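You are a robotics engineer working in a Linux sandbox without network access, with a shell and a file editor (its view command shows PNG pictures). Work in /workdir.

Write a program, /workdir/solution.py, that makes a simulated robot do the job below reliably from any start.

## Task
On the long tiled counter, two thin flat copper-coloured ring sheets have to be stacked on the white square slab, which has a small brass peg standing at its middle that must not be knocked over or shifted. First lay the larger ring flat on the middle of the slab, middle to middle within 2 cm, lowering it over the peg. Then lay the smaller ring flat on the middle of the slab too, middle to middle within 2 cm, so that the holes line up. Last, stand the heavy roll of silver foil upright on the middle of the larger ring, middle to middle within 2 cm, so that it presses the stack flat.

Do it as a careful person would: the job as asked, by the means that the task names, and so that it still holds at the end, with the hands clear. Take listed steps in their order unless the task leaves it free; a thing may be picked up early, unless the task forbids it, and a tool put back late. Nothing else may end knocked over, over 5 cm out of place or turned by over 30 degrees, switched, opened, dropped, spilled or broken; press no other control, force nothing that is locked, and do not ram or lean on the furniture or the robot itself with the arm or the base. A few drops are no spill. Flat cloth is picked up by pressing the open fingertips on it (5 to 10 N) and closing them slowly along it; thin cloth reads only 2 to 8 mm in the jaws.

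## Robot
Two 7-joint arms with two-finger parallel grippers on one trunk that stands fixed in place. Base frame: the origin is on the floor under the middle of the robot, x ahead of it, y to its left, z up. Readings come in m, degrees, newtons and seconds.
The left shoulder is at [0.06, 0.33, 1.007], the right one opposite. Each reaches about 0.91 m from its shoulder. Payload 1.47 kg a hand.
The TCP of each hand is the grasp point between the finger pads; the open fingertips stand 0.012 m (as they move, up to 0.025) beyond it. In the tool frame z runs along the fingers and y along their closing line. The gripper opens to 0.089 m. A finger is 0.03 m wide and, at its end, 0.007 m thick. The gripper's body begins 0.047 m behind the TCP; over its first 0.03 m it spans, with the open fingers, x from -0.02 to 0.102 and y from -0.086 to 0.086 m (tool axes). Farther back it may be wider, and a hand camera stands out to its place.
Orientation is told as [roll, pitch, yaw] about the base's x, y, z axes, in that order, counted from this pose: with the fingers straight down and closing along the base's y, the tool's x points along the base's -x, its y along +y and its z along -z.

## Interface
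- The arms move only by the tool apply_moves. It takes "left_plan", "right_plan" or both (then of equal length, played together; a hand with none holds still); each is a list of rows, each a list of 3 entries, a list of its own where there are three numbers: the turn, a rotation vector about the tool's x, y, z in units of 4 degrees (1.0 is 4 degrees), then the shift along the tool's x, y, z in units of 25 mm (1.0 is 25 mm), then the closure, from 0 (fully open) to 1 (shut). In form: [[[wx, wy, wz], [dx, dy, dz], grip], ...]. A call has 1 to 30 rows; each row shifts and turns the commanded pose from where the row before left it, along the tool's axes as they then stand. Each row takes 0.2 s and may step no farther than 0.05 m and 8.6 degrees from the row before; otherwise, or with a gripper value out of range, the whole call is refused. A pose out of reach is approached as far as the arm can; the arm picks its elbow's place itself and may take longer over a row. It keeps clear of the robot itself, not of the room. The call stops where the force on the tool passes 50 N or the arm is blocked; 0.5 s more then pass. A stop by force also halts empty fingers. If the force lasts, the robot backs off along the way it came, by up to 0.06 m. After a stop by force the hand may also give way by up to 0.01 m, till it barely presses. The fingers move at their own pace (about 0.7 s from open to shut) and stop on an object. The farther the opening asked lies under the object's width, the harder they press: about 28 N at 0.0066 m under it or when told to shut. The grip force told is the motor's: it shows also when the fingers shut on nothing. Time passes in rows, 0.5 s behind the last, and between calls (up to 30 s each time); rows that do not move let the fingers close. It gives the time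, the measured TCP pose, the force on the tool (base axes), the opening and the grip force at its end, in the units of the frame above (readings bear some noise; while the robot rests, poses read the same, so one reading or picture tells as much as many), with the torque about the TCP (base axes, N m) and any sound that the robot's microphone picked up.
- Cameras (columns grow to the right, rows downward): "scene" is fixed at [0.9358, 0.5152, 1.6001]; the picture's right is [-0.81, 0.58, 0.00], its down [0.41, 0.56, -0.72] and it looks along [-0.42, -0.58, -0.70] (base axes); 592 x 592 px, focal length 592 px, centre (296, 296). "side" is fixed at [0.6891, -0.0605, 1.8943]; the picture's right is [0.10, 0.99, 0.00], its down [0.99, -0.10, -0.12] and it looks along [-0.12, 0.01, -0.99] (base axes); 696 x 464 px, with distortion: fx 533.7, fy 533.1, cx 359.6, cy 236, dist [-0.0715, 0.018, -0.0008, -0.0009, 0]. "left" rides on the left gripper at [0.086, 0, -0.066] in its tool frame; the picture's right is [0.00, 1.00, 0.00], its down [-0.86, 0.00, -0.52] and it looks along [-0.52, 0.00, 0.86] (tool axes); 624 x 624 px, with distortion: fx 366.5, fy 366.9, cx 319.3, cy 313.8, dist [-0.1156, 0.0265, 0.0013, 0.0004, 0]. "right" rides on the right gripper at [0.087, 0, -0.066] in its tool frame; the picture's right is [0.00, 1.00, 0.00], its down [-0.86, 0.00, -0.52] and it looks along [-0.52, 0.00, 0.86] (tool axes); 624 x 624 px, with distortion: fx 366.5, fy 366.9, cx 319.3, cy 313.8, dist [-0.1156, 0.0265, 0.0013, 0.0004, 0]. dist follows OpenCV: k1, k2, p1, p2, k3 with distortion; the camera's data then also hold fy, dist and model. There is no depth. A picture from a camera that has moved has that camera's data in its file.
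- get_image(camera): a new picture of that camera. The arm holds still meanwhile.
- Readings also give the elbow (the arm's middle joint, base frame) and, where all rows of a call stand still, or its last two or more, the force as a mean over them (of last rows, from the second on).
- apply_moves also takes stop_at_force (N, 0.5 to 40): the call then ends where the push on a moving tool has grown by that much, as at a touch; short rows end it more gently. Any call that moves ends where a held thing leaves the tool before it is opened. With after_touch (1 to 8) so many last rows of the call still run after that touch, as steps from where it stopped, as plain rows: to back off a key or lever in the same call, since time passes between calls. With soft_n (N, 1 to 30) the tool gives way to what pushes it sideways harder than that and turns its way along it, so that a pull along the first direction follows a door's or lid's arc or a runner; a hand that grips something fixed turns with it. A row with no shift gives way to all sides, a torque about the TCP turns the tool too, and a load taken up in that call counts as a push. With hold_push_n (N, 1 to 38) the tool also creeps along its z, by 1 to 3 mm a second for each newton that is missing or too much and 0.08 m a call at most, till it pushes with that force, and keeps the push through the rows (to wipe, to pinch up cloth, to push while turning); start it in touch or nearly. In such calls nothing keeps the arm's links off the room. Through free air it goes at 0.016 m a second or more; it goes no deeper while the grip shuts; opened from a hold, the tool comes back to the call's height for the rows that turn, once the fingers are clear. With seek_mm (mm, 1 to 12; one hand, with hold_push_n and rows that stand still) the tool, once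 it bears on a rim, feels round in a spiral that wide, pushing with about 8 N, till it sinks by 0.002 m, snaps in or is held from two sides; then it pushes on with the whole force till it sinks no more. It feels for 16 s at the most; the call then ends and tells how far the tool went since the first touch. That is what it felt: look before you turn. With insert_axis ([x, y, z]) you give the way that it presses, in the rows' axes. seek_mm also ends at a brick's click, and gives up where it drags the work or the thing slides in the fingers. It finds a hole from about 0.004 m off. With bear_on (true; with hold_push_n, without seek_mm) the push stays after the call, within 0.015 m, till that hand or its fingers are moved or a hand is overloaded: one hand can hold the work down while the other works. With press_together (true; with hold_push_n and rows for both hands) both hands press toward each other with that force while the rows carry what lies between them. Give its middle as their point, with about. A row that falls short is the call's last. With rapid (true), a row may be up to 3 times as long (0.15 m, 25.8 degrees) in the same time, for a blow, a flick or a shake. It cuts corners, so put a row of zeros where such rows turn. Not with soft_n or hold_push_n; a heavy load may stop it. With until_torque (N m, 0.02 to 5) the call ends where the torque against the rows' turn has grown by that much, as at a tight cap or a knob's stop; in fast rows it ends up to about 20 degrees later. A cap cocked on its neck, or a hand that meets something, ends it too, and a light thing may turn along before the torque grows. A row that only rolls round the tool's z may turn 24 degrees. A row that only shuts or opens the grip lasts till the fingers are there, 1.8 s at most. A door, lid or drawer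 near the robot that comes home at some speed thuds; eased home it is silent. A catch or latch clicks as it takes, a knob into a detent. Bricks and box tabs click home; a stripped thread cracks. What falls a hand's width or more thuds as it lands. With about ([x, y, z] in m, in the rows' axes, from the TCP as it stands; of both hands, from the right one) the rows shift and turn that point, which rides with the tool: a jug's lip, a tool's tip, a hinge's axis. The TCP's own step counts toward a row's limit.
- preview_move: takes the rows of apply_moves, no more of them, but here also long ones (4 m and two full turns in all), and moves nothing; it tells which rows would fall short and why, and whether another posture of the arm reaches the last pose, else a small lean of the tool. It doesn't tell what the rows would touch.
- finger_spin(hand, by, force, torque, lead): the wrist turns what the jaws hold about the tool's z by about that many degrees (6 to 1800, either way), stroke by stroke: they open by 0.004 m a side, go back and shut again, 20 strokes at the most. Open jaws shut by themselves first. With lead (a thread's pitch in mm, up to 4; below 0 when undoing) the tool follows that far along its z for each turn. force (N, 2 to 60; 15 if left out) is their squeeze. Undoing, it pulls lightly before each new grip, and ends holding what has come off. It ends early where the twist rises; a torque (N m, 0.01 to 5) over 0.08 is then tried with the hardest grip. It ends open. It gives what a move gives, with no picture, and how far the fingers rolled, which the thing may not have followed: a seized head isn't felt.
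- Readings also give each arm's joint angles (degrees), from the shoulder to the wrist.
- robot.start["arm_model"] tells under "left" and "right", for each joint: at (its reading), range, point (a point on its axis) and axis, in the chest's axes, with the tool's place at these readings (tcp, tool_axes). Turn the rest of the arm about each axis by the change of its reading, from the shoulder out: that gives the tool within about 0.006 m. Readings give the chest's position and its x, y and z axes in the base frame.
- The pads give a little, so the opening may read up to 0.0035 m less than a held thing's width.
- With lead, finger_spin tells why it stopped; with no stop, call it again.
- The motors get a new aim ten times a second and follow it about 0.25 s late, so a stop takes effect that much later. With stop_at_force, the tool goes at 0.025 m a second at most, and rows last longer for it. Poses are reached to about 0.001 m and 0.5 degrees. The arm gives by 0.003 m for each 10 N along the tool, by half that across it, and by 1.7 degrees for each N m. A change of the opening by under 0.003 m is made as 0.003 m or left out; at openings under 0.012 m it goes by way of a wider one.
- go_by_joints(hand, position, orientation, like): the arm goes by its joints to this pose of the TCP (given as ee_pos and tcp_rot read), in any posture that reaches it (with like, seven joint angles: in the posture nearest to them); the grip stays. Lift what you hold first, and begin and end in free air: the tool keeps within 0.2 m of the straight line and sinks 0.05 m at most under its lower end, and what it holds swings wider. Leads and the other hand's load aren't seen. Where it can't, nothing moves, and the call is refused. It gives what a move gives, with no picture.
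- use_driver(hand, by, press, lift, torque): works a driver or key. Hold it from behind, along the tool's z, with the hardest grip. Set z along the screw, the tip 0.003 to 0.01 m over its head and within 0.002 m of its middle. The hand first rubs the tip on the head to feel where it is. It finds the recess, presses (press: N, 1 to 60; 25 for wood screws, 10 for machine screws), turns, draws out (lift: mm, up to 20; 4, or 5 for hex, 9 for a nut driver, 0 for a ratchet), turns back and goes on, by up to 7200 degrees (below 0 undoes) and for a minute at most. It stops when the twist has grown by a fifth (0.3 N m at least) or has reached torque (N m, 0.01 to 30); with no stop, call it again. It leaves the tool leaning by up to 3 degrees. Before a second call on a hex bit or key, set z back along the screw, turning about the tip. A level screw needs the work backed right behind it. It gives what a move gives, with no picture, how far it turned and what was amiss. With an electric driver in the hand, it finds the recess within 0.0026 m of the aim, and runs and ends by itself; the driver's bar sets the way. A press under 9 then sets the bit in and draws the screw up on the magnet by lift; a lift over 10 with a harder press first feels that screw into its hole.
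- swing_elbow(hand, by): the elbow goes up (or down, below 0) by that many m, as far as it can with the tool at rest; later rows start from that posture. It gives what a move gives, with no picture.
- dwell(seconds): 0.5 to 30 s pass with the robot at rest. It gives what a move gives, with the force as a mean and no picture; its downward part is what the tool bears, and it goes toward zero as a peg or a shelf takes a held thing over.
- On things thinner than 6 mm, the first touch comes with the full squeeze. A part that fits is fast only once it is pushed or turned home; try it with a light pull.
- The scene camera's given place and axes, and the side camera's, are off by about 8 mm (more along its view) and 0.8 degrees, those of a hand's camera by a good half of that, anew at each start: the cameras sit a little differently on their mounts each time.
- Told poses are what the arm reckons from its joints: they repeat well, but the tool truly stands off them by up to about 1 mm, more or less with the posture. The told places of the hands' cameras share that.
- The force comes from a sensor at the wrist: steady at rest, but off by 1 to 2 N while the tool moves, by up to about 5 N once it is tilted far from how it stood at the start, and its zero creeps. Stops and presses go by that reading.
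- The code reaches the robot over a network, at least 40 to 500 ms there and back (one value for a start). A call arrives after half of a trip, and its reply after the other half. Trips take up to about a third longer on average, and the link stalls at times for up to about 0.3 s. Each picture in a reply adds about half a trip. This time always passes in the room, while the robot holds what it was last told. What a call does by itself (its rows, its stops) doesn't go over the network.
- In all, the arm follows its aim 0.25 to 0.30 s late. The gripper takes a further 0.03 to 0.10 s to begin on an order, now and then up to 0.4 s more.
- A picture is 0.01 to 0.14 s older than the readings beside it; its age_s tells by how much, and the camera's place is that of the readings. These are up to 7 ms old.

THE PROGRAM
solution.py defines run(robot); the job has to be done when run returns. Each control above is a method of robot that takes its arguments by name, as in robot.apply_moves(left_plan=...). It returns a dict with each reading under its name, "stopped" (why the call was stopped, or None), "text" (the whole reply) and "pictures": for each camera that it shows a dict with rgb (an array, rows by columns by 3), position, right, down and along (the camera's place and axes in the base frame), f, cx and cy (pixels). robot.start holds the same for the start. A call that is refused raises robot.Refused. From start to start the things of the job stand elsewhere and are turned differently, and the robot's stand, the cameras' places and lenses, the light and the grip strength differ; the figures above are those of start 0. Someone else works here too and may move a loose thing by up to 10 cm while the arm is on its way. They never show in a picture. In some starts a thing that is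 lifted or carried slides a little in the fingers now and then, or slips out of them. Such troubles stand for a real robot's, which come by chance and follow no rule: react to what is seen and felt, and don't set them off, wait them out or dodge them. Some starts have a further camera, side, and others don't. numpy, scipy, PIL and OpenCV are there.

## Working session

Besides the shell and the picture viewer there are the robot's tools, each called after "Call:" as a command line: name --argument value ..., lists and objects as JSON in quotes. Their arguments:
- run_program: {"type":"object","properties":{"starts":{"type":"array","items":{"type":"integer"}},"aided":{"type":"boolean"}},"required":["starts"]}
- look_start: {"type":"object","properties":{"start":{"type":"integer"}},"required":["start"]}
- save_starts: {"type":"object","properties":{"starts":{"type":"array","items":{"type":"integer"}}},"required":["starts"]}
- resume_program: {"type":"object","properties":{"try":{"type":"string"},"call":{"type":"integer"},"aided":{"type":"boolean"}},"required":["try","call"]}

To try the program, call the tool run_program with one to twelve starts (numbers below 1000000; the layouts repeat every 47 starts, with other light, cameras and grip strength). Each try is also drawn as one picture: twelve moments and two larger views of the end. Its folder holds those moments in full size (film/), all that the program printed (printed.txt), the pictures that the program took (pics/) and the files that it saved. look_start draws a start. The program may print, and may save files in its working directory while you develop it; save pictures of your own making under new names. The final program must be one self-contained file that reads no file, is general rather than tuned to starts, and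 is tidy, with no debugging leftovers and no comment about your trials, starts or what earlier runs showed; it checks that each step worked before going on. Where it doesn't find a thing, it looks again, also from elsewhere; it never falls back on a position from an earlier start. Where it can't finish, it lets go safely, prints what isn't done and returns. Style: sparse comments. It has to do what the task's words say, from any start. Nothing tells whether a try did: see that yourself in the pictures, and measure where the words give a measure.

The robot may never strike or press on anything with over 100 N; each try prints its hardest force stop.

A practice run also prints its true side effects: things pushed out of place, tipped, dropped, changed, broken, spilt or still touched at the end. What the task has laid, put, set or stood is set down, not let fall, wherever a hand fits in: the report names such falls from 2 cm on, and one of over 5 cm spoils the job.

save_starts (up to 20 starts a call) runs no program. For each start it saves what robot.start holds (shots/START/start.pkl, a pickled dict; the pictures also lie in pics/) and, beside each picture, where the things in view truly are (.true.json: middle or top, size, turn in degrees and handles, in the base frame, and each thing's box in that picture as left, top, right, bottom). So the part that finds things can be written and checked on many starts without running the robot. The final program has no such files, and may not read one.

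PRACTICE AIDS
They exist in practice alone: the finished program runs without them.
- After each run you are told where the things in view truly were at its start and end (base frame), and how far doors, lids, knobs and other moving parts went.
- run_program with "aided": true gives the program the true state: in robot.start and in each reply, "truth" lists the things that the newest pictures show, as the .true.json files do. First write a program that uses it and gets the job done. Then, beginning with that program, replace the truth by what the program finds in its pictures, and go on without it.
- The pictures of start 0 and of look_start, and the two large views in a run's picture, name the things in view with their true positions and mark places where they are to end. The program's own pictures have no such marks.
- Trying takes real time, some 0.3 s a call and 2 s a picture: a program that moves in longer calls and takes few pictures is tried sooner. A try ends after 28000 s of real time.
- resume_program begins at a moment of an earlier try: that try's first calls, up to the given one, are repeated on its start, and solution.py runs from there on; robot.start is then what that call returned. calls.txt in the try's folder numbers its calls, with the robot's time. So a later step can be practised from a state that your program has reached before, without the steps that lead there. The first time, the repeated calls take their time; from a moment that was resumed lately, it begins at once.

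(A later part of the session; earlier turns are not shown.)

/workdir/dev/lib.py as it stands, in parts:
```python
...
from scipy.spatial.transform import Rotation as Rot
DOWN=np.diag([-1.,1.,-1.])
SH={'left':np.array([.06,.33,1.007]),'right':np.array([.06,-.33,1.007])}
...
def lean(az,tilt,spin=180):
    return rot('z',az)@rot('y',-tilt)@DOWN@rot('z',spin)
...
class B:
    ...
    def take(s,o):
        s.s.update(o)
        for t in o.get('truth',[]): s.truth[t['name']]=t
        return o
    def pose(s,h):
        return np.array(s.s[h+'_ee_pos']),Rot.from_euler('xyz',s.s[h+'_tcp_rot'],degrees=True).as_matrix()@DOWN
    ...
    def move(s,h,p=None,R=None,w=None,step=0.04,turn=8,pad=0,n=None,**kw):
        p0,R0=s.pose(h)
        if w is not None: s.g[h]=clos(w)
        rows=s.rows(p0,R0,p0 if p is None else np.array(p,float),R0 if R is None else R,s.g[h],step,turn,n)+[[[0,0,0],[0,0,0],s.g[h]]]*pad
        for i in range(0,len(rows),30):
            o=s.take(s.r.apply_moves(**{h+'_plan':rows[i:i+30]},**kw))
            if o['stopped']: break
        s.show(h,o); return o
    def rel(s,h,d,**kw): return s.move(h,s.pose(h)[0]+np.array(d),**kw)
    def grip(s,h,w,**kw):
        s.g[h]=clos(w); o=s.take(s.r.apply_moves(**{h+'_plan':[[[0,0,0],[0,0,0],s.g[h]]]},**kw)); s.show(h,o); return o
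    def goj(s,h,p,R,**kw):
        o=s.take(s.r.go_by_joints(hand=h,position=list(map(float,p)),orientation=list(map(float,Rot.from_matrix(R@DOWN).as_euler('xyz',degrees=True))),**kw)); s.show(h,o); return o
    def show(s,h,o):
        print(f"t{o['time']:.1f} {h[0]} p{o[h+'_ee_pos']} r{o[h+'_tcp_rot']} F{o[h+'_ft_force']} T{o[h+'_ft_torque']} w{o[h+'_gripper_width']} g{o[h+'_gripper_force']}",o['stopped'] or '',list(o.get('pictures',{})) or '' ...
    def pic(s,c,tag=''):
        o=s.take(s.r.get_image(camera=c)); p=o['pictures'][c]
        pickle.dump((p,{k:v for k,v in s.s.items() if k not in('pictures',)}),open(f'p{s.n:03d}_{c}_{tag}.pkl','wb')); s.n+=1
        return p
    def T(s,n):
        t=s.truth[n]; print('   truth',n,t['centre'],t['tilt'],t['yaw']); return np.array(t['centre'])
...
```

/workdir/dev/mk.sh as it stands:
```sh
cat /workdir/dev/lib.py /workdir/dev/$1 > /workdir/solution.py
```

View /workdir/runs/004_start9/film.png

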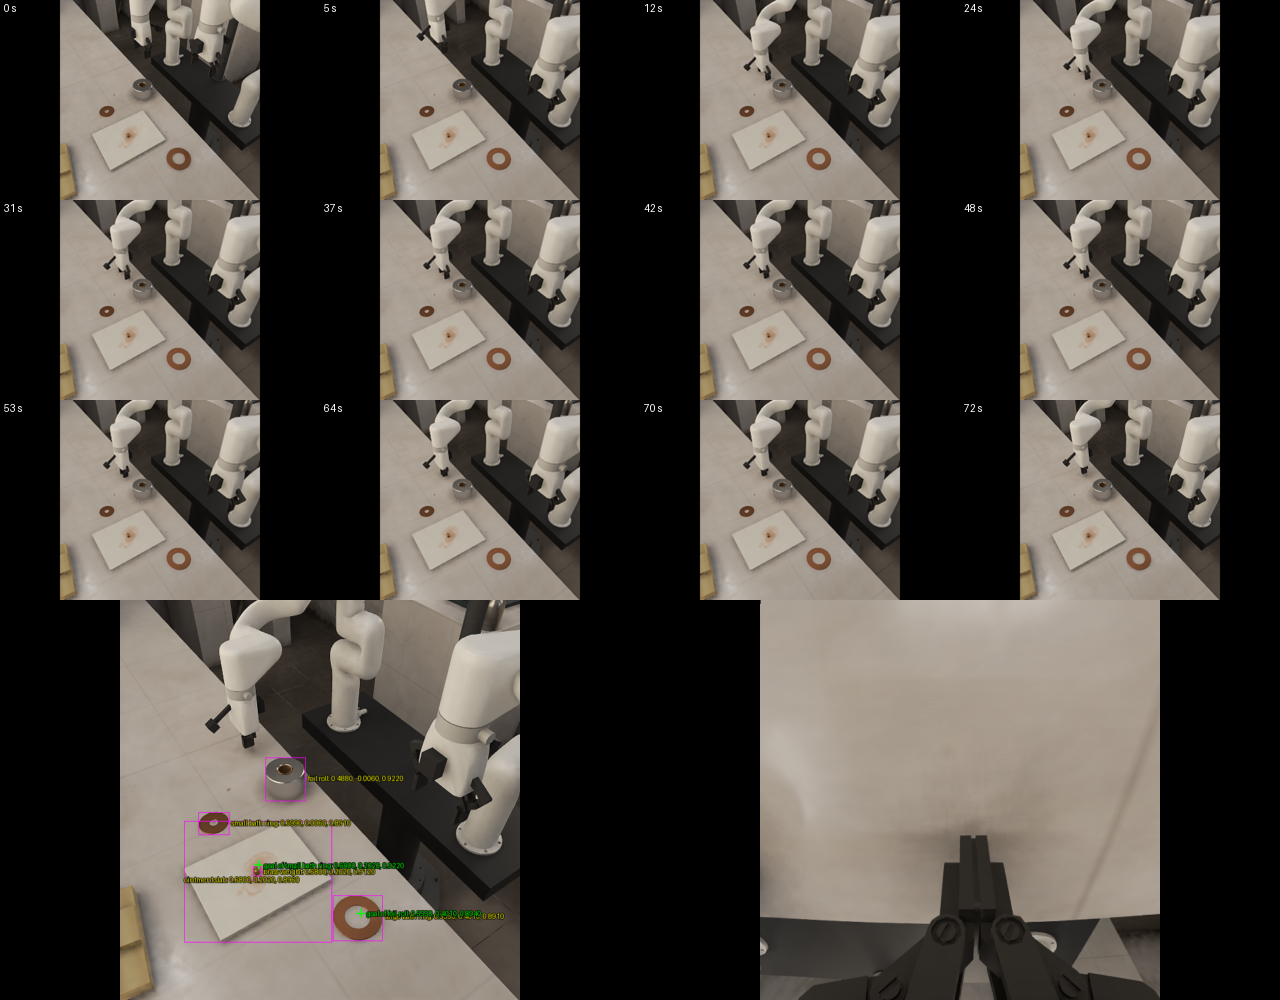

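```bash
cd /workdir/dev; cat >> lib.py <<'E'
def ext(w): return 0.012+np.sqrt(0.055**2-(w/2-0.009)**2)-0.042
def exact(b,h,p,R,n=3,tol=0.0003):
    b.move(h,p,R)
    for i in range(n):
        if np.linalg.norm(b.pose(h)[0]-p)<tol: break
        b.move(h,p,R)
E
cat > e2.py <<'E'
def run(robot):
    b=B(robot)
    h='right'
    c=b.T('foil roll')
    o=b.move('left',[0.40,0.40,1.15])
    R=lean(0,0,180)
    o=b.goj(h,[0.5,-0.1,1.08],R)
    w=0.066
    b.grip(h,w)
    for dx,dy in [(0,0),(0.002,0),(-0.002,0),(0.004,0),(0,0.003),(0,-0.003),(0,-0.006),(0,0.006),(0,0)]:
        print('---',dx,dy)
        p=np.array([c[0]+dx,c[1]-w/2-0.0035+dy,0.955+ext(w)+0.004])
        exact(b,h,p,R)
        b.pic(h,'over')
        o=b.move(h,p-[0,0,0.04],R,step=0.002,stop_at_force=3)
        print('depth',0.955+ext(w)-b.pose(h)[0][2])
        b.T('foil roll')
        if (dx,dy)==(0,0): b.pic(h,'in')
        pin=b.pose(h)[0]
        b.move(h,p,R)
    b.move(h,pin,R,step=0.002,stop_at_force=3)
    b.move(h,pin+[0,0.009,0],w=0.046,n=4)
    b.grip(h,0.0)
    b.pic(h,'grip'); b.T('foil roll')
    b.rel(h,[0,0,0.015],step=0.005)
    o=b.take(robot.dwell(seconds=1)); b.show(h,o)
    b.pic(h,'up'); b.T('foil roll')
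    b.rel(h,[0.05,-0.1,0],step=0.02)
    b.pic(h,'up'); b.T('foil roll')
    b.rel(h,[0,0,-0.03],step=0.002,stop_at_force=6)
    b.pic(h,'down'); b.T('foil roll')
E
sh mk.sh e2.py
```

```text
(no output)
```

Call:
run_program --starts '[9]' --aided true

```text
start 9: the program ran to its end; ended at 72 s after 77 calls; force stops 0; side effects: none; picture: runs/005_start9/film.png
truly, at the start (base frame, m): large bath ring middle [0.555, 0.401, 0.891], turned 135.0 degrees; ointment slab middle [0.68, 0.202, 0.896], turned -90.0 degrees; small bath ring middle [0.699, 0.006, 0.891], turned 26.0 degrees; foil roll middle [0.488, -0.006, 0.922], turned -136.0 degrees; brass weight middle [0.68, 0.202, 0.912], turned 180.0 degrees
truly, at the end (base frame, m): large bath ring middle [0.555, 0.401, 0.891], turned 135.0 degrees; ointment slab middle [0.68, 0.202, 0.896], turned -90.0 degrees; small bath ring middle [0.699, 0.006, 0.891], turned 26.0 degrees; foil roll middle [0.545, -0.066, 0.922], turned -135.0 degrees; brass weight middle [0.68, 0.202, 0.912], turned 180.0 degrees
r p[0.4875, -0.0362, 0.9783] r[0.1, 0.1, 180.0] F[0.0, 0.0, -0.3] T[0.0, 0.01, 0.0] w0.066 g0.1  
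t50.0 r p[0.4884, -0.0373, 0.9793] r[0.1, 0.1, 180.0] F[-0.1, -0.1, -0.2] T[0.02, -0.02, 0.0] w0.066 g0.0  
t51.8 r p[0.4888, -0.0365, 0.9743] r[0.2, 0.1, 179.9] F[-0.3, -0.2, 0.7] T[-0.04, 0.0, -0.01] w0.066 g0.5 stopped in row 6 (right hand): the force on the tool changed by as much as was asked; the commanded pose now lies on the row's line, as far along as the tool got 
depth 0.00018737212663433311
   truth foil roll [0.545, -0.066, 0.922] 0 -134.0
t52.6 r p[0.487, -0.0363, 0.9784] r[-0.2, -0.2, 180.0] F[0.1, 0.0, -0.2] T[0.02, 0.02, 0.01] w0.066 g0.2  
--- 0 0
t53.5 r p[0.4891, -0.043, 0.9783] r[0.0, 0.2, 180.0] F[0.1, 0.2, 0.0] T[-0.03, 0.01, 0.0] w0.066 g0.1  
t54.3 r p[0.4876, -0.0422, 0.9792] r[0.1, 0.1, -180.0] F[-0.1, 0.0, -0.1] T[0.0, -0.01, 0.0] w0.066 g0.0  
t55.1 r p[0.4881, -0.0422, 0.9782] r[-0.2, -0.3, 180.0] F[-0.2, 0.2, -0.2] T[-0.04, -0.03, 0.01] w0.066 g0.0  
t55.9 r p[0.4878, -0.0429, 0.9783] r[0.1, 0.1, 180.0] F[0.3, -0.1, 0.0] T[0.02, 0.05, 0.0] w0.066 g0.0  
t57.7 r p[0.4881, -0.0427, 0.9741] r[0.1, 0.1, 180.0] F[-0.4, -0.1, 0.5] T[-0.03, -0.02, 0.0] w0.066 g0.6 stopped in row 5 (right hand): the force on the tool changed by as much as was asked; the commanded pose now lies on the row's line, as far along as the tool got 
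depth 0.0003873721266344221
   truth foil roll [0.545, -0.066, 0.922] 0 -134.0
t58.7 r p[0.4881, -0.0428, 0.9787] r[0.0, 0.2, 180.0] F[0.0, 0.1, -0.2] T[-0.02, 0.0, 0.0] w0.066 g0.2  
t60.1 r p[0.488, -0.0426, 0.9745] r[0.0, 0.0, 180.0] F[-0.2, 0.1, 1.6] T[-0.08, 0.03, 0.0] w0.066 g0.3  
t61.5 r p[0.4891, -0.036, 0.9778] r[0.4, 0.1, 179.7] F[0.2, -4.3, 7.2] T[-0.29, -0.06, -0.03] w0.0472 g3.1  
t62.8 r p[0.488, -0.0341, 0.974] r[0.1, -0.2, -179.9] F[0.3, 0.2, -0.2] T[-0.03, 0.05, -0.01] w0.0 g18.8  
   truth foil roll [0.545, -0.066, 0.922] 0 -135.0
t64.3 r p[0.4879, -0.0342, 0.9882] r[0.1, -0.2, -179.9] F[0.0, -0.4, -0.5] T[0.06, 0.01, 0.0] w0.0 g18.4  
t65.9 r p[0.4879, -0.0342, 0.9883] r[0.1, -0.2, -179.9] F[0.0, -0.4, -0.6] T[0.06, 0.0, 0.0] w0.0 g19.0  
   truth foil roll [0.545, -0.066, 0.922] 0 -135.0
t67.9 r p[0.5381, -0.1339, 0.9889] r[0.0, -0.2, -179.9] F[0.0, -0.2, -0.6] T[0.03, 0.01, 0.0] w0.0 g18.4  
   truth foil roll [0.545, -0.066, 0.922] 0 -135.0
t71.9 r p[0.538, -0.1338, 0.9583] r[0.1, -0.2, -179.9] F[-0.1, 0.0, 0.3] T[0.0, -0.01, 0.0] w0.0 g19.1  
   truth foil roll [0.545, -0.066, 0.922] 0 -135.0
```

```bash
cd /workdir/runs/005_start9; cut -c1-130 printed.txt | head -14
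cd /workdir/dev; python3 - <<'E'
s=open('lib.py').read()
s=s.replace("DOWN=np.diag","import builtins\ndef print(*a):\n    with open('log.txt','a') as f: builtins.print(*a,file=f)\nDOWN=np.diag",1)
s=s.replace("o['stopped'] or ''","(o['stopped'] or '')[:70]")
open('lib.py','w').write(s)
s=open('e2.py').read()
s=s.replace("    for dx,dy in","    b.move(h,[c[0],c[1]-0.04,1.0],R); b.pic(h); c=b.T('foil roll')\n    for dx,dy in")
open('e2.py','w').write(s)
E
sh mk.sh e2.py
```

```text
   truth foil roll [0.488, -0.006, 0.922] 0 -136.0
t1.5 l p[0.3998, 0.3998, 1.15] r[-0.1, 0.0, -0.1] F[-0.4, 0.0, -0.2] T[-0.02, -0.06, 0.01] w0.0888 g0.1  
t5.6 r p[0.5003, -0.1002, 1.0802] r[0.0, -0.2, 179.9] F[-0.2, 0.1, 0.0] T[-0.02, -0.04, 0.0] w0.0888 g0.1  
t6.8 r p[0.5002, -0.1001, 1.0801] r[0.0, -0.3, 180.0] F[-0.2, 0.0, 0.1] T[0.01, -0.03, 0.0] w0.066 g0.0  
--- 0 0
t8.0 r p[0.4883, -0.0417, 0.9787] r[0.3, 0.2, 180.0] F[0.0, 0.1, 0.4] T[-0.01, 0.0, 0.0] w0.066 g0.0  
t8.8 r p[0.4881, -0.0436, 0.9781] r[-0.3, 0.1, 179.9] F[0.1, 0.3, 0.0] T[-0.05, 0.0, 0.01] w0.066 g0.0  
t9.7 r p[0.4876, -0.0418, 0.9782] r[-0.2, 0.1, 180.0] F[-0.2, 0.2, -0.1] T[-0.03, -0.03, 0.0] w0.066 g0.1  
t10.5 r p[0.4881, -0.0431, 0.9793] r[0.2, -0.1, 180.0] F[0.0, -0.2, 0.1] T[0.02, -0.01, 0.0] w0.066 g0.0  
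t12.3 r p[0.4886, -0.0426, 0.9745] r[0.3, -0.1, 179.9] F[-0.1, -0.2, 0.6] T[0.01, -0.04, 0.0] w0.066 g0.0 stopped in row 5 (right 
depth -1.262787336564486e-05
   truth foil roll [0.545, -0.066, 0.922] 0 -134.0
t13.3 r p[0.4874, -0.0421, 0.9786] r[-0.2, 0.1, 180.0] F[-0.1, -0.2, -0.1] T[0.04, -0.02, 0.01] w0.066 g0.1  
--- 0.002 0
```

Call:
run_program --starts '[9]' --aided true

```text
start 9: the program ran to its end; ended at 73 s after 79 calls; force stops 0; side effects: none; picture: runs/006_start9/film.png
truly, at the start (base frame, m): large bath ring middle [0.555, 0.401, 0.891], turned 135.0 degrees; ointment slab middle [0.68, 0.202, 0.896], turned -90.0 degrees; small bath ring middle [0.699, 0.006, 0.891], turned 26.0 degrees; foil roll middle [0.488, -0.006, 0.922], turned -136.0 degrees; brass weight middle [0.68, 0.202, 0.912], turned 180.0 degrees
truly, at the end (base frame, m): large bath ring middle [0.555, 0.401, 0.891], turned 135.0 degrees; ointment slab middle [0.68, 0.202, 0.896], turned -90.0 degrees; small bath ring middle [0.699, 0.006, 0.891], turned 26.0 degrees; foil roll middle [0.511, -0.1, 0.922], turned -133.0 degrees; brass weight middle [0.68, 0.202, 0.912], turned 180.0 degrees
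```

```bash
cd /workdir/runs/006_start9; grep -B1 -A1 depth log.txt | grep -v '^--$' | cut -c1-125; tail -15 log.txt | cut -c1-150; ls *.pkl
```

```text
t13.3 r p[0.4992, -0.0904, 0.9746] r[-0.4, -0.1, -179.9] F[0.3, 0.0, 0.0] T[0.01, 0.01, 0.01] w0.066 g0.1 stopped in row 5 (r
depth -0.00011262787336563385
   truth foil roll [0.511, -0.1, 0.922] 0 -133.0
t19.3 r p[0.5006, -0.0905, 0.9748] r[0.2, 0.1, -179.9] F[-0.4, -0.2, 0.6] T[0.01, -0.02, 0.01] w0.066 g0.0 stopped in row 5 (
depth -0.0003126278733656118
   truth foil roll [0.511, -0.1, 0.922] 0 -133.0
t25.2 r p[0.497, -0.0911, 0.9744] r[0.0, 0.1, -179.9] F[0.1, -0.4, 0.7] T[0.06, 0.03, 0.01] w0.066 g0.2 stopped in row 5 (rig
depth 8.737212663434413e-05
   truth foil roll [0.511, -0.1, 0.922] 0 -133.0
t30.4 r p[0.503, -0.0906, 0.9745] r[0.0, 0.1, 179.6] F[0.0, 0.0, 0.6] T[0.02, 0.01, 0.01] w0.066 g0.0 stopped in row 4 (right
depth -1.262787336564486e-05
   truth foil roll [0.511, -0.1, 0.922] 0 -133.0
t36.1 r p[0.499, -0.0884, 0.9744] r[0.0, 0.1, -179.9] F[0.4, 0.2, 0.3] T[-0.03, 0.08, 0.0] w0.066 g0.1 stopped in row 4 (righ
depth 8.737212663434413e-05
   truth foil roll [0.511, -0.1, 0.922] 0 -133.0
t41.9 r p[0.4996, -0.0938, 0.9745] r[0.0, 0.0, -179.9] F[0.1, -0.3, 0.5] T[0.04, 0.06, 0.01] w0.066 g0.3 stopped in row 5 (ri
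depth -1.262787336564486e-05
   truth foil roll [0.511, -0.1, 0.922] 0 -133.0
t48.1 r p[0.4994, -0.0967, 0.9747] r[0.1, -0.3, 179.9] F[-0.5, -0.3, 0.7] T[0.03, -0.03, 0.02] w0.066 g0.0 stopped in row 5 (
depth -0.00021262787336562283
   truth foil roll [0.511, -0.1, 0.922] 0 -133.0
t54.1 r p[0.4993, -0.0847, 0.9748] r[-0.3, -0.2, -180.0] F[-0.3, -0.1, 0.7] T[-0.04, 0.02, -0.01] w0.066 g0.5 stopped in row 
depth -0.0003126278733656118
   truth foil roll [0.511, -0.1, 0.922] 0 -133.0
t59.0 r p[0.4992, -0.0898, 0.9748] r[0.3, -0.1, -180.0] F[-0.4, -0.3, 0.7] T[0.01, -0.04, 0.0] w0.066 g0.2 stopped in row 4 (
depth -0.0003126278733656118
   truth foil roll [0.511, -0.1, 0.922] 0 -133.0
t59.0 r p[0.4992, -0.0898, 0.9748] r[0.3, -0.1, -180.0] F[-0.4, -0.3, 0.7] T[0.01, -0.04, 0.0] w0.066 g0.2 stopped in row 4 (right hand): the force on
depth -0.0003126278733656118
   truth foil roll [0.511, -0.1, 0.922] 0 -133.0
t60.0 r p[0.4984, -0.0912, 0.9777] r[-0.4, -0.2, -180.0] F[0.2, 0.0, -0.5] T[0.0, 0.03, 0.0] w0.066 g0.1  
t61.0 r p[0.4992, -0.0891, 0.975] r[-0.1, 0.2, -180.0] F[0.3, -0.3, -0.3] T[0.04, 0.05, 0.0] w0.066 g0.2  
t62.5 r p[0.5004, -0.0819, 0.9783] r[0.1, 0.2, -180.0] F[-0.5, -2.5, 4.8] T[-0.05, 0.06, 0.0] w0.0464 g1.3  
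t63.9 r p[0.4996, -0.0808, 0.9791] r[0.0, 0.4, -179.9] F[-0.8, -1.2, 7.5] T[0.03, 0.15, 0.01] w0.0 g17.3  
   truth foil roll [0.511, -0.1, 0.922] 0 -133.0
t65.2 r p[0.4992, -0.0807, 0.9873] r[0.1, 0.2, -179.9] F[0.2, -0.1, -0.2] T[0.01, 0.03, 0.0] w0.0 g18.8 stopped in row 4 (right hand): the held thing 
t66.8 r p[0.4992, -0.0807, 0.9874] r[0.1, 0.2, -179.9] F[0.4, 0.0, -0.4] T[0.01, 0.06, 0.0] w0.0 g19.0  
   truth foil roll [0.511, -0.1, 0.922] 0 -133.0
t68.8 r p[0.5488, -0.1811, 0.9871] r[0.1, 0.1, -179.9] F[-0.2, -0.2, -0.3] T[0.03, -0.02, 0.0] w0.0 g19.1  
   truth foil roll [0.511, -0.1, 0.922] 0 -133.0
t72.8 r p[0.5491, -0.181, 0.9565] r[0.1, 0.2, -179.9] F[0.3, -0.2, -0.3] T[0.03, 0.05, 0.0] w0.0 g18.6  
   truth foil roll [0.511, -0.1, 0.922] 0 -133.0
p000_right_.pkl
p001_right_over.pkl
p002_right_in.pkl
p003_right_over.pkl
p004_right_over.pkl
p005_right_over.pkl
p006_right_over.pkl
p007_right_over.pkl
p008_right_over.pkl
p009_right_over.pkl
p010_right_over.pkl
p011_right_in.pkl
p012_right_grip.pkl
p013_right_up.pkl
p014_right_up.pkl
p015_right_down.pkl
```

```bash
cd /workdir/dev; head -9 ../runs/006_start9/log.txt | cut -c1-120; cat >> lib.py <<'E'
def settle(b,h,name,off,R):
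    c=b.T(name)
    for i in range(6):
        b.move(h,c+off,R); b.take(b.r.dwell(seconds=1)); b.pic(h,'settle'); d=b.T(name)
        if np.linalg.norm(d-c)<0.0005: return d
        c=d
E
sed -i "s/    b.move(h,\[c\[0\],c\[1\]-0.04,1.0\],R); b.pic(h); c=b.T('foil roll')/    c=settle(b,h,'foil roll',np.array([0,-0.036,0.07]),R)/" e2.py; sh mk.sh e2.py
```

```text
   truth foil roll [0.488, -0.006, 0.922] 0 -136.0
t1.5 l p[0.3998, 0.3998, 1.15] r[-0.1, 0.0, -0.1] F[-0.4, 0.0, -0.2] T[-0.02, -0.06, 0.01] w0.0888 g0.1  
t5.6 r p[0.4998, -0.0996, 1.0805] r[0.1, 0.0, 179.9] F[-0.1, -0.1, -0.1] T[0.0, -0.02, 0.0] w0.0888 g0.1  
t6.6 r p[0.5, -0.0999, 1.0806] r[0.1, 0.0, 179.9] F[-0.2, 0.0, -0.3] T[0.0, -0.03, 0.0] w0.066 g0.0  
t7.8 r p[0.488, -0.046, 1.0001] r[0.1, 0.0, 179.8] F[0.0, -0.1, 0.4] T[0.01, -0.01, 0.0] w0.066 g0.1  
   truth foil roll [0.499, -0.054, 0.922] 0 -134.0
--- 0 0
t9.0 r p[0.4985, -0.0898, 0.9776] r[0.0, 0.0, -179.9] F[0.1, 0.1, 0.1] T[-0.01, 0.01, 0.0] w0.066 g0.1  
t9.8 r p[0.4997, -0.0904, 0.9786] r[0.1, 0.1, -179.9] F[-0.1, 0.0, 0.1] T[-0.01, -0.02, 0.0] w0.066 g0.0  
```

Call:
run_program --starts '[9]' --aided true

```text
start 9: the program ran to its end; ended at 97 s after 72 calls; force stops 0; side effects: foil roll s2 is still touched; picture: runs/007_start9/film.png
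truly, at the start (base frame, m): large bath ring middle [0.555, 0.401, 0.891], turned 135.0 degrees; ointment slab middle [0.68, 0.202, 0.896], turned -90.0 degrees; small bath ring middle [0.699, 0.006, 0.891], turned 26.0 degrees; foil roll middle [0.488, -0.006, 0.922], turned -136.0 degrees; brass weight middle [0.68, 0.202, 0.912], turned 180.0 degrees
truly, at the end (base frame, m): large bath ring middle [0.555, 0.401, 0.891], turned 135.0 degrees; ointment slab middle [0.68, 0.202, 0.896], turned -90.0 degrees; small bath ring middle [0.699, 0.006, 0.891], turned 26.0 degrees; foil roll middle [0.54, -0.103, 0.923], turned -138.0 degrees; brass weight middle [0.68, 0.202, 0.912], turned 180.0 degrees
```

```bash
cd /workdir/runs/007_start9; head -14 log.txt | cut -c1-120; grep -B1 -A1 depth log.txt | grep -v '^--$' | cut -c1-125; tail -12 log.txt | cut -c1-150; ls *.pkl
```

```text
   truth foil roll [0.488, -0.006, 0.922] 0 -136.0
t1.5 l p[0.3998, 0.3998, 1.15] r[-0.1, 0.0, -0.1] F[-0.4, 0.0, -0.2] T[-0.02, -0.06, 0.01] w0.0888 g0.1  
t5.6 r p[0.4998, -0.0996, 1.0805] r[0.1, 0.0, 179.9] F[-0.1, -0.1, -0.1] T[0.0, -0.02, 0.0] w0.0888 g0.1  
t6.6 r p[0.5, -0.0999, 1.0806] r[0.1, 0.0, 179.9] F[-0.2, 0.0, -0.3] T[0.0, -0.03, 0.0] w0.066 g0.0  
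   truth foil roll [0.488, -0.006, 0.922] 0 -136.0
t7.8 r p[0.4874, -0.042, 0.9922] r[0.2, 0.0, 179.8] F[-0.1, -0.1, 0.2] T[0.02, -0.02, 0.01] w0.066 g0.1  
   truth foil roll [0.488, -0.006, 0.922] 0 -136.0
--- 0 0
t10.6 r p[0.4881, -0.042, 0.9782] r[-0.2, 0.1, -179.9] F[-0.1, -0.1, 0.2] T[0.02, -0.02, 0.0] w0.066 g0.1  
t11.4 r p[0.4881, -0.042, 0.9784] r[-0.2, 0.1, -179.9] F[-0.2, -0.1, 0.2] T[0.01, -0.03, 0.0] w0.066 g0.0  
t12.4 r p[0.4875, -0.0428, 0.9786] r[0.2, -0.2, -179.9] F[-0.3, 0.0, 0.2] T[0.0, -0.04, 0.0] w0.066 g0.0  
t13.3 r p[0.4885, -0.0435, 0.9786] r[0.2, -0.2, -179.9] F[-0.2, -0.3, 0.0] T[0.04, -0.02, 0.0] w0.066 g0.1  
t18.2 r p[0.4887, -0.0413, 0.939] r[-0.2, 0.0, -179.9] F[-0.2, -0.1, 0.1] T[0.02, -0.02, 0.0] w0.066 g0.1  
depth 0.03548737212663444
t18.2 r p[0.4887, -0.0413, 0.939] r[-0.2, 0.0, -179.9] F[-0.2, -0.1, 0.1] T[0.02, -0.02, 0.0] w0.066 g0.1  
depth 0.03548737212663444
   truth foil roll [0.488, -0.006, 0.922] 0 -136.0
t27.3 r p[0.4901, -0.0431, 0.9379] r[0.3, 0.0, -179.9] F[0.6, -0.1, 0.2] T[0.02, 0.08, 0.0] w0.066 g0.0  
depth 0.03658737212663443
   truth foil roll [0.488, -0.006, 0.922] 0 -136.0
t36.4 r p[0.4859, -0.0423, 0.9384] r[-0.3, -0.2, -180.0] F[0.0, -0.3, 0.3] T[0.04, 0.0, 0.0] w0.066 g0.0  
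depth 0.036087372126634376
   truth foil roll [0.488, -0.006, 0.922] 0 -136.0
t41.0 r p[0.4923, -0.042, 0.9743] r[-0.1, -0.1, -179.9] F[-0.6, -0.5, 2.4] T[0.05, 0.0, 0.02] w0.066 g0.5 stopped in row 5 (r
depth 0.00018737212663433311
   truth foil roll [0.488, -0.006, 0.922] 0 -136.0
t47.5 r p[0.4888, -0.0392, 0.9379] r[0.1, 0.1, 179.7] F[0.2, 0.0, 0.0] T[0.0, 0.03, 0.0] w0.066 g0.1  
depth 0.03658737212663443
   truth foil roll [0.488, -0.006, 0.922] 0 -136.0
t56.6 r p[0.4885, -0.0455, 0.9378] r[0.1, 0.1, 179.7] F[0.1, 0.1, -0.2] T[-0.01, 0.0, 0.01] w0.066 g0.0  
depth 0.03668737212663442
   truth foil roll [0.488, -0.006, 0.922] 0 -136.0
t63.5 r p[0.4884, -0.0482, 0.9384] r[0.1, 0.0, 179.7] F[0.0, -0.2, 0.0] T[0.04, 0.0, 0.01] w0.066 g0.0  
depth 0.036087372126634376
   truth foil roll [0.488, -0.006, 0.922] 0 -136.0
t72.8 r p[0.4883, -0.0365, 0.939] r[0.2, -0.2, 179.9] F[0.2, 0.0, 0.1] T[0.0, 0.03, 0.0] w0.066 g0.1  
depth 0.03548737212663444
   truth foil roll [0.488, -0.006, 0.922] 0 -136.0
t80.1 r p[0.4882, -0.0427, 0.9377] r[0.1, 0.0, 179.9] F[0.6, -0.2, -0.2] T[0.03, 0.1, 0.01] w0.066 g0.1  
depth 0.03678737212663441
   truth foil roll [0.488, -0.006, 0.922] 0 -136.0
t81.2 r p[0.4871, -0.0421, 0.9791] r[0.0, 0.0, -179.6] F[-0.1, -0.2, -0.7] T[0.01, -0.01, 0.0] w0.066 g0.2  
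t86.1 r p[0.4895, -0.0421, 0.9366] r[0.0, 0.1, 179.9] F[0.0, -0.3, -0.1] T[0.05, 0.01, 0.01] w0.066 g0.0  
t87.5 r p[0.4885, -0.0337, 0.9381] r[0.0, 0.1, 179.9] F[0.1, -0.3, -0.2] T[0.05, 0.02, 0.01] w0.046 g0.1  
t89.0 r p[0.489, -0.0355, 0.9385] r[0.2, 0.0, 179.8] F[-0.2, -3.4, 0.8] T[0.02, 0.29, 0.16] w0.0364 g22.9  
   truth foil roll [0.489, -0.004, 0.922] 0 -138.0
t90.7 r p[0.4893, -0.0342, 0.953] r[0.2, 0.0, 179.9] F[-0.2, 0.1, -9.7] T[-0.32, -0.04, 0.0] w0.0364 g23.3  
t92.3 r p[0.4893, -0.0342, 0.9527] r[0.2, 0.0, 179.9] F[0.4, -0.1, -9.5] T[-0.27, 0.07, 0.0] w0.0364 g23.1  
   truth foil roll [0.49, -0.002, 0.937] 0 -138.0
t94.2 r p[0.5389, -0.1342, 0.9525] r[0.1, 0.0, 179.9] F[-0.1, 0.1, -9.7] T[-0.29, 0.0, 0.01] w0.0364 g23.6  
   truth foil roll [0.539, -0.102, 0.937] 0 -138.0
t97.1 r p[0.5392, -0.1343, 0.9383] r[0.1, -0.2, 179.8] F[0.0, 0.1, -8.0] T[-0.22, 0.1, -0.01] w0.0364 g22.6 stopped in row 10 (right hand): the force 
   truth foil roll [0.54, -0.103, 0.923] 0 -138.0
p000_right_settle.pkl
p001_right_over.pkl
p002_right_in.pkl
p003_right_over.pkl
p004_right_over.pkl
p005_right_over.pkl
p006_right_over.pkl
p007_right_over.pkl
p008_right_over.pkl
p009_right_over.pkl
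p010_right_over.pkl
p011_right_in.pkl
p012_right_grip.pkl
p013_right_up.pkl
p014_right_up.pkl
p015_right_down.pkl
```

```bash
cd /workdir/dev; cat > e3.py <<'E'
def run(robot):
    b=B(robot)
    h='right'
    c=b.T('foil roll')
    o=b.move('left',[0.40,0.40,1.15])
    o=b.goj(h,[0.5,-0.2,1.08],lean(0,0))
    for tilt in [0,15,25,45]:
        p0,R0=b.pose(h)
        for z in [0.91,0.995]:
            rows=b.rows(p0,R0,np.array([1.0,-0.33,z]),lean(0,tilt),0,n=1)
            print(tilt,z,robot.preview_move(right_plan=rows)['text'])
    w=0.066
    b.grip(h,w)
    c=settle(b,h,'foil roll',np.array([0,-0.036,0.09]),lean(0,0))
    for tilt,D in [(15,0.024),(20,0.021),(25,0.018),(30,0.016),(25,0.021),(30,0.019)]:
        b.pic(h); c=b.T('foil roll')
        print('---',tilt,D)
        t=np.radians(tilt); R=lean(0,tilt); x,y,z=R.T
        def tcp(D,wd,pad):
            E=0.03*np.cos(t)+max(D,0.03*np.sin(t))*np.tan(t)
            low=np.array([c[0]+E/2-0.03*np.cos(t),c[1]-pad-wd/2,0.955-D])
            return low+0.015*x-ext(wd)*z
        w=0.058
        b.grip(h,w)
        p=tcp(-0.003,w,0.0035)
        b.move(h,p+[0,0,0.02],R); b.move(h,p,R,step=0.005)
        b.pic(h,'over')
        o=b.move(h,tcp(D,w,0.0035),R,step=0.002,stop_at_force=6)
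        b.pic(h,'in');b.T('foil roll')
        b.move(h,tcp(D,0.047,0.0045),R,w=0.047,n=3)
        b.grip(h,0.0)
        b.pic(h,'grip'); b.T('foil roll')
        b.rel(h,[0,0,0.015],step=0.005)
        b.pic(h,'up'); b.T('foil roll')
        b.rel(h,[0.1,-0.1,0],step=0.03)
        b.rel(h,[-0.1,0.1,0],step=0.03)
        o=b.take(robot.dwell(seconds=5)); b.show(h,o)
        b.pic(h,'up'); b.T('foil roll')
        b.rel(h,[0,0,-0.025],step=0.002,stop_at_force=7)
        b.grip(h,0.05)
        b.rel(h,[0,0,0.04],step=0.005)
        b.pic(h,'down'); b.T('foil roll')
E
sh mk.sh e3.py
```

```text
(no output)
```

Call:
run_program --starts '[9]' --aided true

```text
start 9: the program ran to its end; ended at 171 s after 134 calls; force stops 0; side effects: none; picture: runs/008_start9/film.png
truly, at the start (base frame, m): large bath ring middle [0.555, 0.401, 0.891], turned 135.0 degrees; ointment slab middle [0.68, 0.202, 0.896], turned -90.0 degrees; small bath ring middle [0.699, 0.006, 0.891], turned 26.0 degrees; foil roll middle [0.488, -0.006, 0.922], turned -136.0 degrees; brass weight middle [0.68, 0.202, 0.912], turned 180.0 degrees
truly, at the end (base frame, m): large bath ring middle [0.555, 0.401, 0.891], turned 135.0 degrees; ointment slab middle [0.68, 0.202, 0.896], turned -90.0 degrees; small bath ring middle [0.699, 0.006, 0.891], turned 26.0 degrees; foil roll middle [0.503, -0.002, 0.922], turned -158.0 degrees; brass weight middle [0.68, 0.202, 0.912], turned 180.0 degrees
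```

```bash
cd /workdir/runs/008_start9; cut -c1-160 log.txt | sed 's/ T\[[^]]*\]//; s/truth foil roll//'
```

```text
    [0.488, -0.006, 0.922] 0 -136.0
t1.5 l p[0.3998, 0.3998, 1.15] r[-0.1, 0.0, -0.1] F[-0.4, 0.0, -0.2] w0.0888 g0.1  
t5.4 r p[0.5003, -0.2003, 1.0798] r[0.0, 0.0, 179.9] F[-0.2, 0.0, 0.1] w0.0888 g0.1  
0 0.91 right hand would fall short: row 1 (row 1: the arm is stretched; short by 0.287 m and 0.0 degrees; no clear posture reaches the last pose from here)
0 0.995 right hand would fall short: row 1 (row 1: the arm is stretched; short by 0.297 m and 0.0 degrees; no clear posture reaches the last pose from here)
15 0.91 right hand would fall short: row 1 (row 1: the arm is stretched; short by 0.235 m and 6.0 degrees; no clear posture reaches the last pose from here)
15 0.995 right hand would fall short: row 1 (row 1: the arm is stretched; short by 0.251 m and 7.0 degrees; no clear posture reaches the last pose from here)
25 0.91 right hand would fall short: row 1 (row 1: the arm is stretched; short by 0.187 m and 8.0 degrees; no clear posture reaches the last pose from here)
25 0.995 right hand would fall short: row 1 (row 1: the arm is stretched; short by 0.212 m and 10.0 degrees; no clear posture reaches the last pose from here)
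45 0.91 right hand would fall short: row 1 (row 1: the arm is stretched; short by 0.095 m and 8.0 degrees; no clear posture reaches the last pose from here)
45 0.995 right hand would fall short: row 1 (row 1: the arm is stretched; short by 0.112 m and 9.0 degrees; no clear posture reaches the last pose from here)
t7.4 r p[0.5002, -0.2005, 1.0798] r[0.0, 0.0, 179.9] F[-0.2, 0.1, 0.0] w0.066 g0.0  
    [0.488, -0.006, 0.922] 0 -136.0
t9.0 r p[0.4875, -0.0416, 1.0123] r[0.1, 0.0, 179.9] F[0.1, -0.5, 0.2] w0.066 g0.1  
    [0.488, -0.006, 0.922] 0 -136.0
    [0.488, -0.006, 0.922] 0 -136.0
--- 15 0.024
t12.0 r p[0.4873, -0.0415, 1.012] r[0.0, 0.0, 179.9] F[0.1, 0.0, -0.1] w0.058 g0.0  
t13.0 r p[0.4835, -0.038, 1.0026] r[0.1, 15.0, -179.9] F[0.0, 0.1, -0.3] w0.058 g0.0  
t14.6 r p[0.484, -0.0389, 0.982] r[0.1, 15.0, -179.8] F[0.0, 0.0, 0.0] w0.058 g0.0  
t18.2 r p[0.4849, -0.0386, 0.9551] r[0.1, 15.0, -179.8] F[0.1, 0.2, -0.2] w0.058 g0.1  
    [0.488, -0.006, 0.922] 0 -136.0
t19.6 r p[0.4855, -0.0342, 0.957] r[-0.1, 15.1, 179.9] F[0.0, 0.0, -0.5] w0.0468 g0.0  
t21.2 r p[0.4854, -0.0348, 0.9574] r[0.0, 14.6, -180.0] F[-1.3, -2.2, 0.9] w0.042 g22.4  
    [0.488, -0.006, 0.922] 0 -137.0
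t23.2 r p[0.4853, -0.0349, 0.9698] r[0.1, 14.3, -179.9] F[-0.6, 0.0, -6.5] w0.038 g19.7  
    [0.494, -0.006, 0.931] 11 -141.0
t25.2 r p[0.5847, -0.1344, 0.9712] r[0.1, 15.0, 179.7] F[0.0, -0.1, -9.6] w0.038 g19.5  
t27.1 r p[0.4838, -0.0354, 0.9724] r[-0.3, 14.8, 179.7] F[0.1, 0.3, -9.4] w0.038 g20.1  
t32.8 r p[0.4842, -0.0357, 0.9724] r[-0.2, 14.8, 179.7] F[0.2, 0.0, -9.5] w0.038 g19.8  
    [0.493, -0.006, 0.933] 12 -141.0
t34.4 r p[0.4847, -0.035, 0.9706] r[-0.3, 14.8, 179.7] F[0.5, -0.4, -7.3] w0.038 g19.5 stopped in row 5 (right hand): the force on the tool c
t35.6 r p[0.4854, -0.0346, 0.9714] r[-0.4, 15.2, 179.6] F[2.0, 0.9, 0.7] w0.05 g0.4  
t38.0 r p[0.485, -0.0356, 1.0107] r[-0.3, 15.0, 179.7] F[0.0, 0.3, -0.1] w0.05 g0.0  
    [0.493, -0.009, 0.922] 0 -148.0
    [0.493, -0.009, 0.922] 0 -148.0
--- 20 0.021
t39.4 r p[0.4851, -0.0356, 1.0107] r[-0.3, 15.1, 179.7] F[0.0, 0.3, -0.2] w0.058 g0.1  
t40.2 r p[0.4875, -0.0407, 1.0032] r[0.1, 20.0, -179.7] F[0.1, 0.1, 0.0] w0.058 g0.0  
t41.8 r p[0.4873, -0.0418, 0.9831] r[0.2, 20.0, 179.8] F[0.0, 0.2, -0.5] w0.058 g0.2  
t45.2 r p[0.4886, -0.0421, 0.9585] r[0.2, 20.0, 179.7] F[0.1, 0.0, -0.2] w0.058 g0.0  
    [0.493, -0.009, 0.922] 0 -148.0
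t46.6 r p[0.4897, -0.0374, 0.9611] r[-0.2, 19.9, -180.0] F[0.0, 0.0, -0.3] w0.0468 g0.0  
t48.2 r p[0.49, -0.0372, 0.962] r[-0.5, 19.5, -179.6] F[0.0, -1.7, 2.3] w0.038 g20.1  
    [0.495, -0.009, 0.922] 0 -152.0
t49.9 r p[0.4894, -0.0371, 0.9756] r[0.0, 19.7, -179.6] F[-0.1, 0.3, -10.0] w0.038 g20.1  
    [0.494, -0.009, 0.936] 1 -152.0
t51.9 r p[0.5898, -0.1374, 0.975] r[-0.3, 20.0, -179.9] F[0.0, 0.2, -9.7] w0.038 g19.8  
t53.6 r p[0.4895, -0.0373, 0.9753] r[-0.4, 19.8, -179.8] F[0.0, 0.8, -9.3] w0.038 g19.2  
t59.2 r p[0.4896, -0.0371, 0.9751] r[-0.4, 19.8, -179.8] F[-0.1, 0.3, -9.5] w0.038 g19.4  
    [0.495, -0.008, 0.936] 0 -152.0
t62.1 r p[0.4883, -0.0369, 0.9622] r[-0.5, 19.8, -179.9] F[0.0, -0.2, -8.0] w0.038 g19.7 stopped in row 11 (right hand): the force on the to
t63.1 r p[0.4892, -0.0363, 0.9627] r[-0.5, 19.8, -179.8] F[0.3, 0.4, -0.4] w0.0496 g0.1  
t65.4 r p[0.4893, -0.0374, 1.0022] r[-0.5, 19.8, -179.8] F[0.1, -0.1, -0.6] w0.0496 g0.1  
    [0.494, -0.008, 0.922] 0 -152.0
    [0.494, -0.008, 0.922] 0 -152.0
--- 25 0.018
t66.8 r p[0.4891, -0.0368, 1.0021] r[-0.5, 19.8, -179.8] F[0.1, -0.2, -0.6] w0.0576 g0.1  
t67.6 r p[0.4877, -0.0407, 1.0035] r[0.1, 25.2, 179.8] F[0.0, -0.1, -0.3] w0.0576 g0.0  
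t69.0 r p[0.4883, -0.0411, 0.9837] r[-0.1, 24.7, -179.8] F[0.3, 0.0, -0.6] w0.0576 g0.1  
t72.0 r p[0.4895, -0.0394, 0.9627] r[0.1, 25.2, 179.9] F[0.2, -0.2, -0.6] w0.0576 g0.0  
    [0.494, -0.008, 0.922] 0 -152.0
t73.4 r p[0.4881, -0.0359, 0.9641] r[0.1, 25.2, 179.9] F[0.2, -0.2, -0.7] w0.0464 g0.1  
t74.6 r p[0.488, -0.0362, 0.9643] r[0.1, 25.0, -179.6] F[-0.4, -1.2, 0.5] w0.0376 g23.1  
    [0.494, -0.008, 0.922] 0 -153.0
t77.1 r p[0.4883, -0.0362, 0.9797] r[0.1, 24.8, 179.9] F[0.4, 0.0, -9.7] w0.0364 g23.1  
    [0.498, -0.009, 0.935] 6 -157.0
t78.9 r p[0.589, -0.136, 0.9791] r[0.0, 24.7, 179.9] F[-0.2, 0.6, -9.4] w0.0364 g22.7  
t80.5 r p[0.4887, -0.0367, 0.9787] r[0.1, 24.8, -180.0] F[0.5, -0.6, -10.1] w0.0364 g23.3  
t86.1 r p[0.4889, -0.0361, 0.9797] r[0.0, 24.8, -179.9] F[-0.1, 0.0, -9.9] w0.0364 g22.9  
    [0.499, -0.009, 0.935] 8 -157.0
t88.3 r p[0.4886, -0.0362, 0.9721] r[-0.2, 24.8, 180.0] F[0.1, -0.1, -9.9] w0.036 g22.8 stopped in row 7 (right hand): the force on the too
t90.1 r p[0.4886, -0.0363, 0.9721] r[-0.3, 24.9, 179.9] F[1.1, 0.4, 0.2] w0.0496 g0.0  
t92.5 r p[0.4882, -0.036, 1.0113] r[-0.3, 24.9, 180.0] F[0.4, -0.1, -0.6] w0.0496 g0.1  
    [0.499, -0.009, 0.922] 0 -159.0
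    [0.499, -0.009, 0.922] 0 -159.0
--- 30 0.016
t93.9 r p[0.489, -0.0366, 1.0113] r[-0.2, 24.9, 180.0] F[0.5, 0.0, -0.5] w0.0576 g0.0  
t94.7 r p[0.4922, -0.0405, 1.0038] r[0.1, 30.0, -179.9] F[0.0, 0.0, -0.8] w0.0576 g0.2  
t96.1 r p[0.4926, -0.0418, 0.9832] r[0.0, 29.9, -179.9] F[-0.3, 0.3, -0.6] w0.0576 g0.0  
t99.1 r p[0.4932, -0.0421, 0.9652] r[0.1, 29.9, -179.9] F[-0.1, 0.0, -0.1] w0.0576 g0.1  
    [0.499, -0.009, 0.922] 0 -159.0
t100.5 r p[0.4924, -0.037, 0.9668] r[0.1, 29.9, -179.9] F[0.3, -0.1, -0.3] w0.0468 g0.0  
t102.0 r p[0.4921, -0.0367, 0.9667] r[-0.3, 30.3, 179.4] F[-0.2, -0.3, 0.0] w0.0372 g22.6  
    [0.499, -0.009, 0.922] 0 -159.0
t104.1 r p[0.4925, -0.0369, 0.9798] r[0.1, 30.2, 179.9] F[0.1, 0.4, -7.5] w0.0276 g23.1  
    [0.497, -0.005, 0.923] 1 -156.0
t105.8 r p[0.5917, -0.1376, 0.9817] r[0.0, 30.3, 179.8] F[-0.3, -0.3, -6.9] w0.0276 g22.4  
t107.6 r p[0.4923, -0.0367, 0.9813] r[-0.4, 30.2, 179.7] F[0.4, 0.9, -5.7] w0.0272 g22.1  
t113.2 r p[0.4928, -0.0372, 0.9815] r[-0.2, 30.2, 179.9] F[-0.6, 0.4, -6.3] w0.0272 g22.2  
    [0.498, -0.005, 0.923] 1 -157.0
t114.9 r p[0.4926, -0.0379, 0.98] r[-0.4, 30.3, 179.5] F[1.3, -0.9, -3.8] w0.0272 g22.0 stopped in row 5 (right hand): the force on the to
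t116.0 r p[0.4923, -0.0368, 0.9801] r[-0.1, 30.3, 179.7] F[0.2, 0.3, -0.4] w0.05 g0.1  
t118.4 r p[0.492, -0.0374, 1.0195] r[-0.1, 30.2, 179.7] F[0.1, 0.2, -0.3] w0.05 g0.1  
    [0.498, -0.005, 0.922] 0 -158.0
    [0.498, -0.005, 0.922] 0 -158.0
--- 25 0.021
t119.7 r p[0.492, -0.0374, 1.0197] r[-0.1, 30.2, 179.7] F[0.0, 0.1, -0.4] w0.058 g0.1  
t120.5 r p[0.4917, -0.036, 1.0045] r[0.0, 25.5, -179.7] F[0.1, -0.2, -0.2] w0.058 g0.0  
t122.2 r p[0.4923, -0.0381, 0.9823] r[0.2, 24.7, 179.9] F[-0.2, -0.1, 0.0] w0.058 g0.0  
t125.3 r p[0.4934, -0.0378, 0.9587] r[-0.2, 24.9, 179.7] F[0.1, 0.2, 0.0] w0.058 g0.1  
    [0.498, -0.005, 0.922] 0 -158.0
t126.7 r p[0.4933, -0.0321, 0.9621] r[-0.2, 24.9, -179.8] F[0.1, 0.0, -0.3] w0.0472 g0.1  
t128.0 r p[0.4932, -0.0323, 0.9621] r[0.1, 25.0, -179.7] F[0.4, -0.1, 0.2] w0.0372 g23.3  
    [0.498, -0.005, 0.922] 0 -158.0
t129.7 r p[0.4934, -0.0328, 0.9765] r[0.2, 24.9, -179.6] F[0.5, -0.3, -8.1] w0.036 g23.0  
    [0.505, -0.006, 0.931] 10 -159.0
t131.5 r p[0.5934, -0.1335, 0.977] r[0.1, 25.0, -179.7] F[-1.0, -0.4, -6.1] w0.036 g22.7  
t134.1 r p[0.4946, -0.0329, 0.9762] r[-0.1, 24.9, -179.8] F[-1.1, 0.8, -5.7] w0.036 g22.9  
t139.7 r p[0.4948, -0.0329, 0.9764] r[0.0, 25.0, -179.7] F[-0.9, 0.4, -7.1] w0.036 g22.9  
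    [0.506, -0.006, 0.931] 10 -158.0
t141.6 r p[0.4955, -0.0338, 0.974] r[0.0, 25.5, 179.9] F[1.5, -0.9, -4.1] w0.036 g22.5 stopped in row 6 (right hand): the force on the too
t143.4 r p[0.4942, -0.0324, 0.9746] r[-0.1, 25.2, -179.9] F[1.4, -0.1, 0.0] w0.0496 g0.0  
t145.6 r p[0.4934, -0.0325, 1.0144] r[-0.1, 25.2, -179.9] F[-0.1, 0.2, 0.1] w0.0496 g0.0  
    [0.505, -0.006, 0.922] 0 -158.0
    [0.505, -0.006, 0.922] 0 -158.0
--- 30 0.019
t146.9 r p[0.4931, -0.0322, 1.014] r[-0.1, 25.2, -179.8] F[0.1, 0.2, 0.1] w0.0576 g0.0  
t147.7 r p[0.499, -0.0386, 1.0039] r[0.3, 29.9, 179.9] F[0.0, 0.3, 0.1] w0.0576 g0.0  
t149.4 r p[0.4989, -0.0386, 0.9838] r[-0.2, 30.0, -179.9] F[-0.2, 0.0, 0.2] w0.0576 g0.1  
t152.3 r p[0.5005, -0.0384, 0.9616] r[-0.2, 30.0, -179.9] F[0.1, 0.1, -0.1] w0.0576 g0.0  
    [0.505, -0.006, 0.922] 0 -158.0
t153.7 r p[0.4991, -0.0345, 0.9639] r[0.1, 29.8, 179.9] F[0.0, 0.0, 0.1] w0.0468 g0.1  
t155.2 r p[0.4989, -0.0337, 0.9644] r[-0.1, 29.8, 179.8] F[2.1, 2.1, 1.5] w0.0372 g22.9  
    [0.505, -0.006, 0.922] 0 -158.0
t156.8 r p[0.499, -0.0342, 0.9755] r[0.6, 29.6, -179.8] F[0.0, 0.2, -9.3] w0.0364 g23.0  
    [0.51, -0.008, 0.928] 7 -160.0
t158.8 r p[0.5989, -0.1354, 0.979] r[0.4, 29.7, -180.0] F[0.1, -0.8, -6.5] w0.0272 g23.0  
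t160.4 r p[0.4982, -0.0344, 0.9787] r[-0.2, 29.9, 179.7] F[0.3, -0.1, -3.6] w0.0272 g22.9  
t166.0 r p[0.4983, -0.0345, 0.9786] r[0.2, 30.0, 180.0] F[-0.2, 0.4, -3.4] w0.0272 g22.8  
    [0.503, -0.002, 0.923] 0 -158.0
t167.5 r p[0.4984, -0.0344, 0.9786] r[0.3, 30.0, -180.0] F[-0.3, 0.2, -3.0] w0.0272 g23.1 stopped in row 4 (right hand): the force on the t
t168.5 r p[0.4984, -0.0344, 0.9787] r[0.3, 30.0, -180.0] F[-0.1, 0.3, 0.2] w0.05 g0.1  
t170.7 r p[0.4986, -0.0342, 1.0185] r[0.3, 30.0, -180.0] F[-0.2, -0.3, 0.2] w0.05 g0.0  
    [0.503, -0.002, 0.922] 0 -158.0
```

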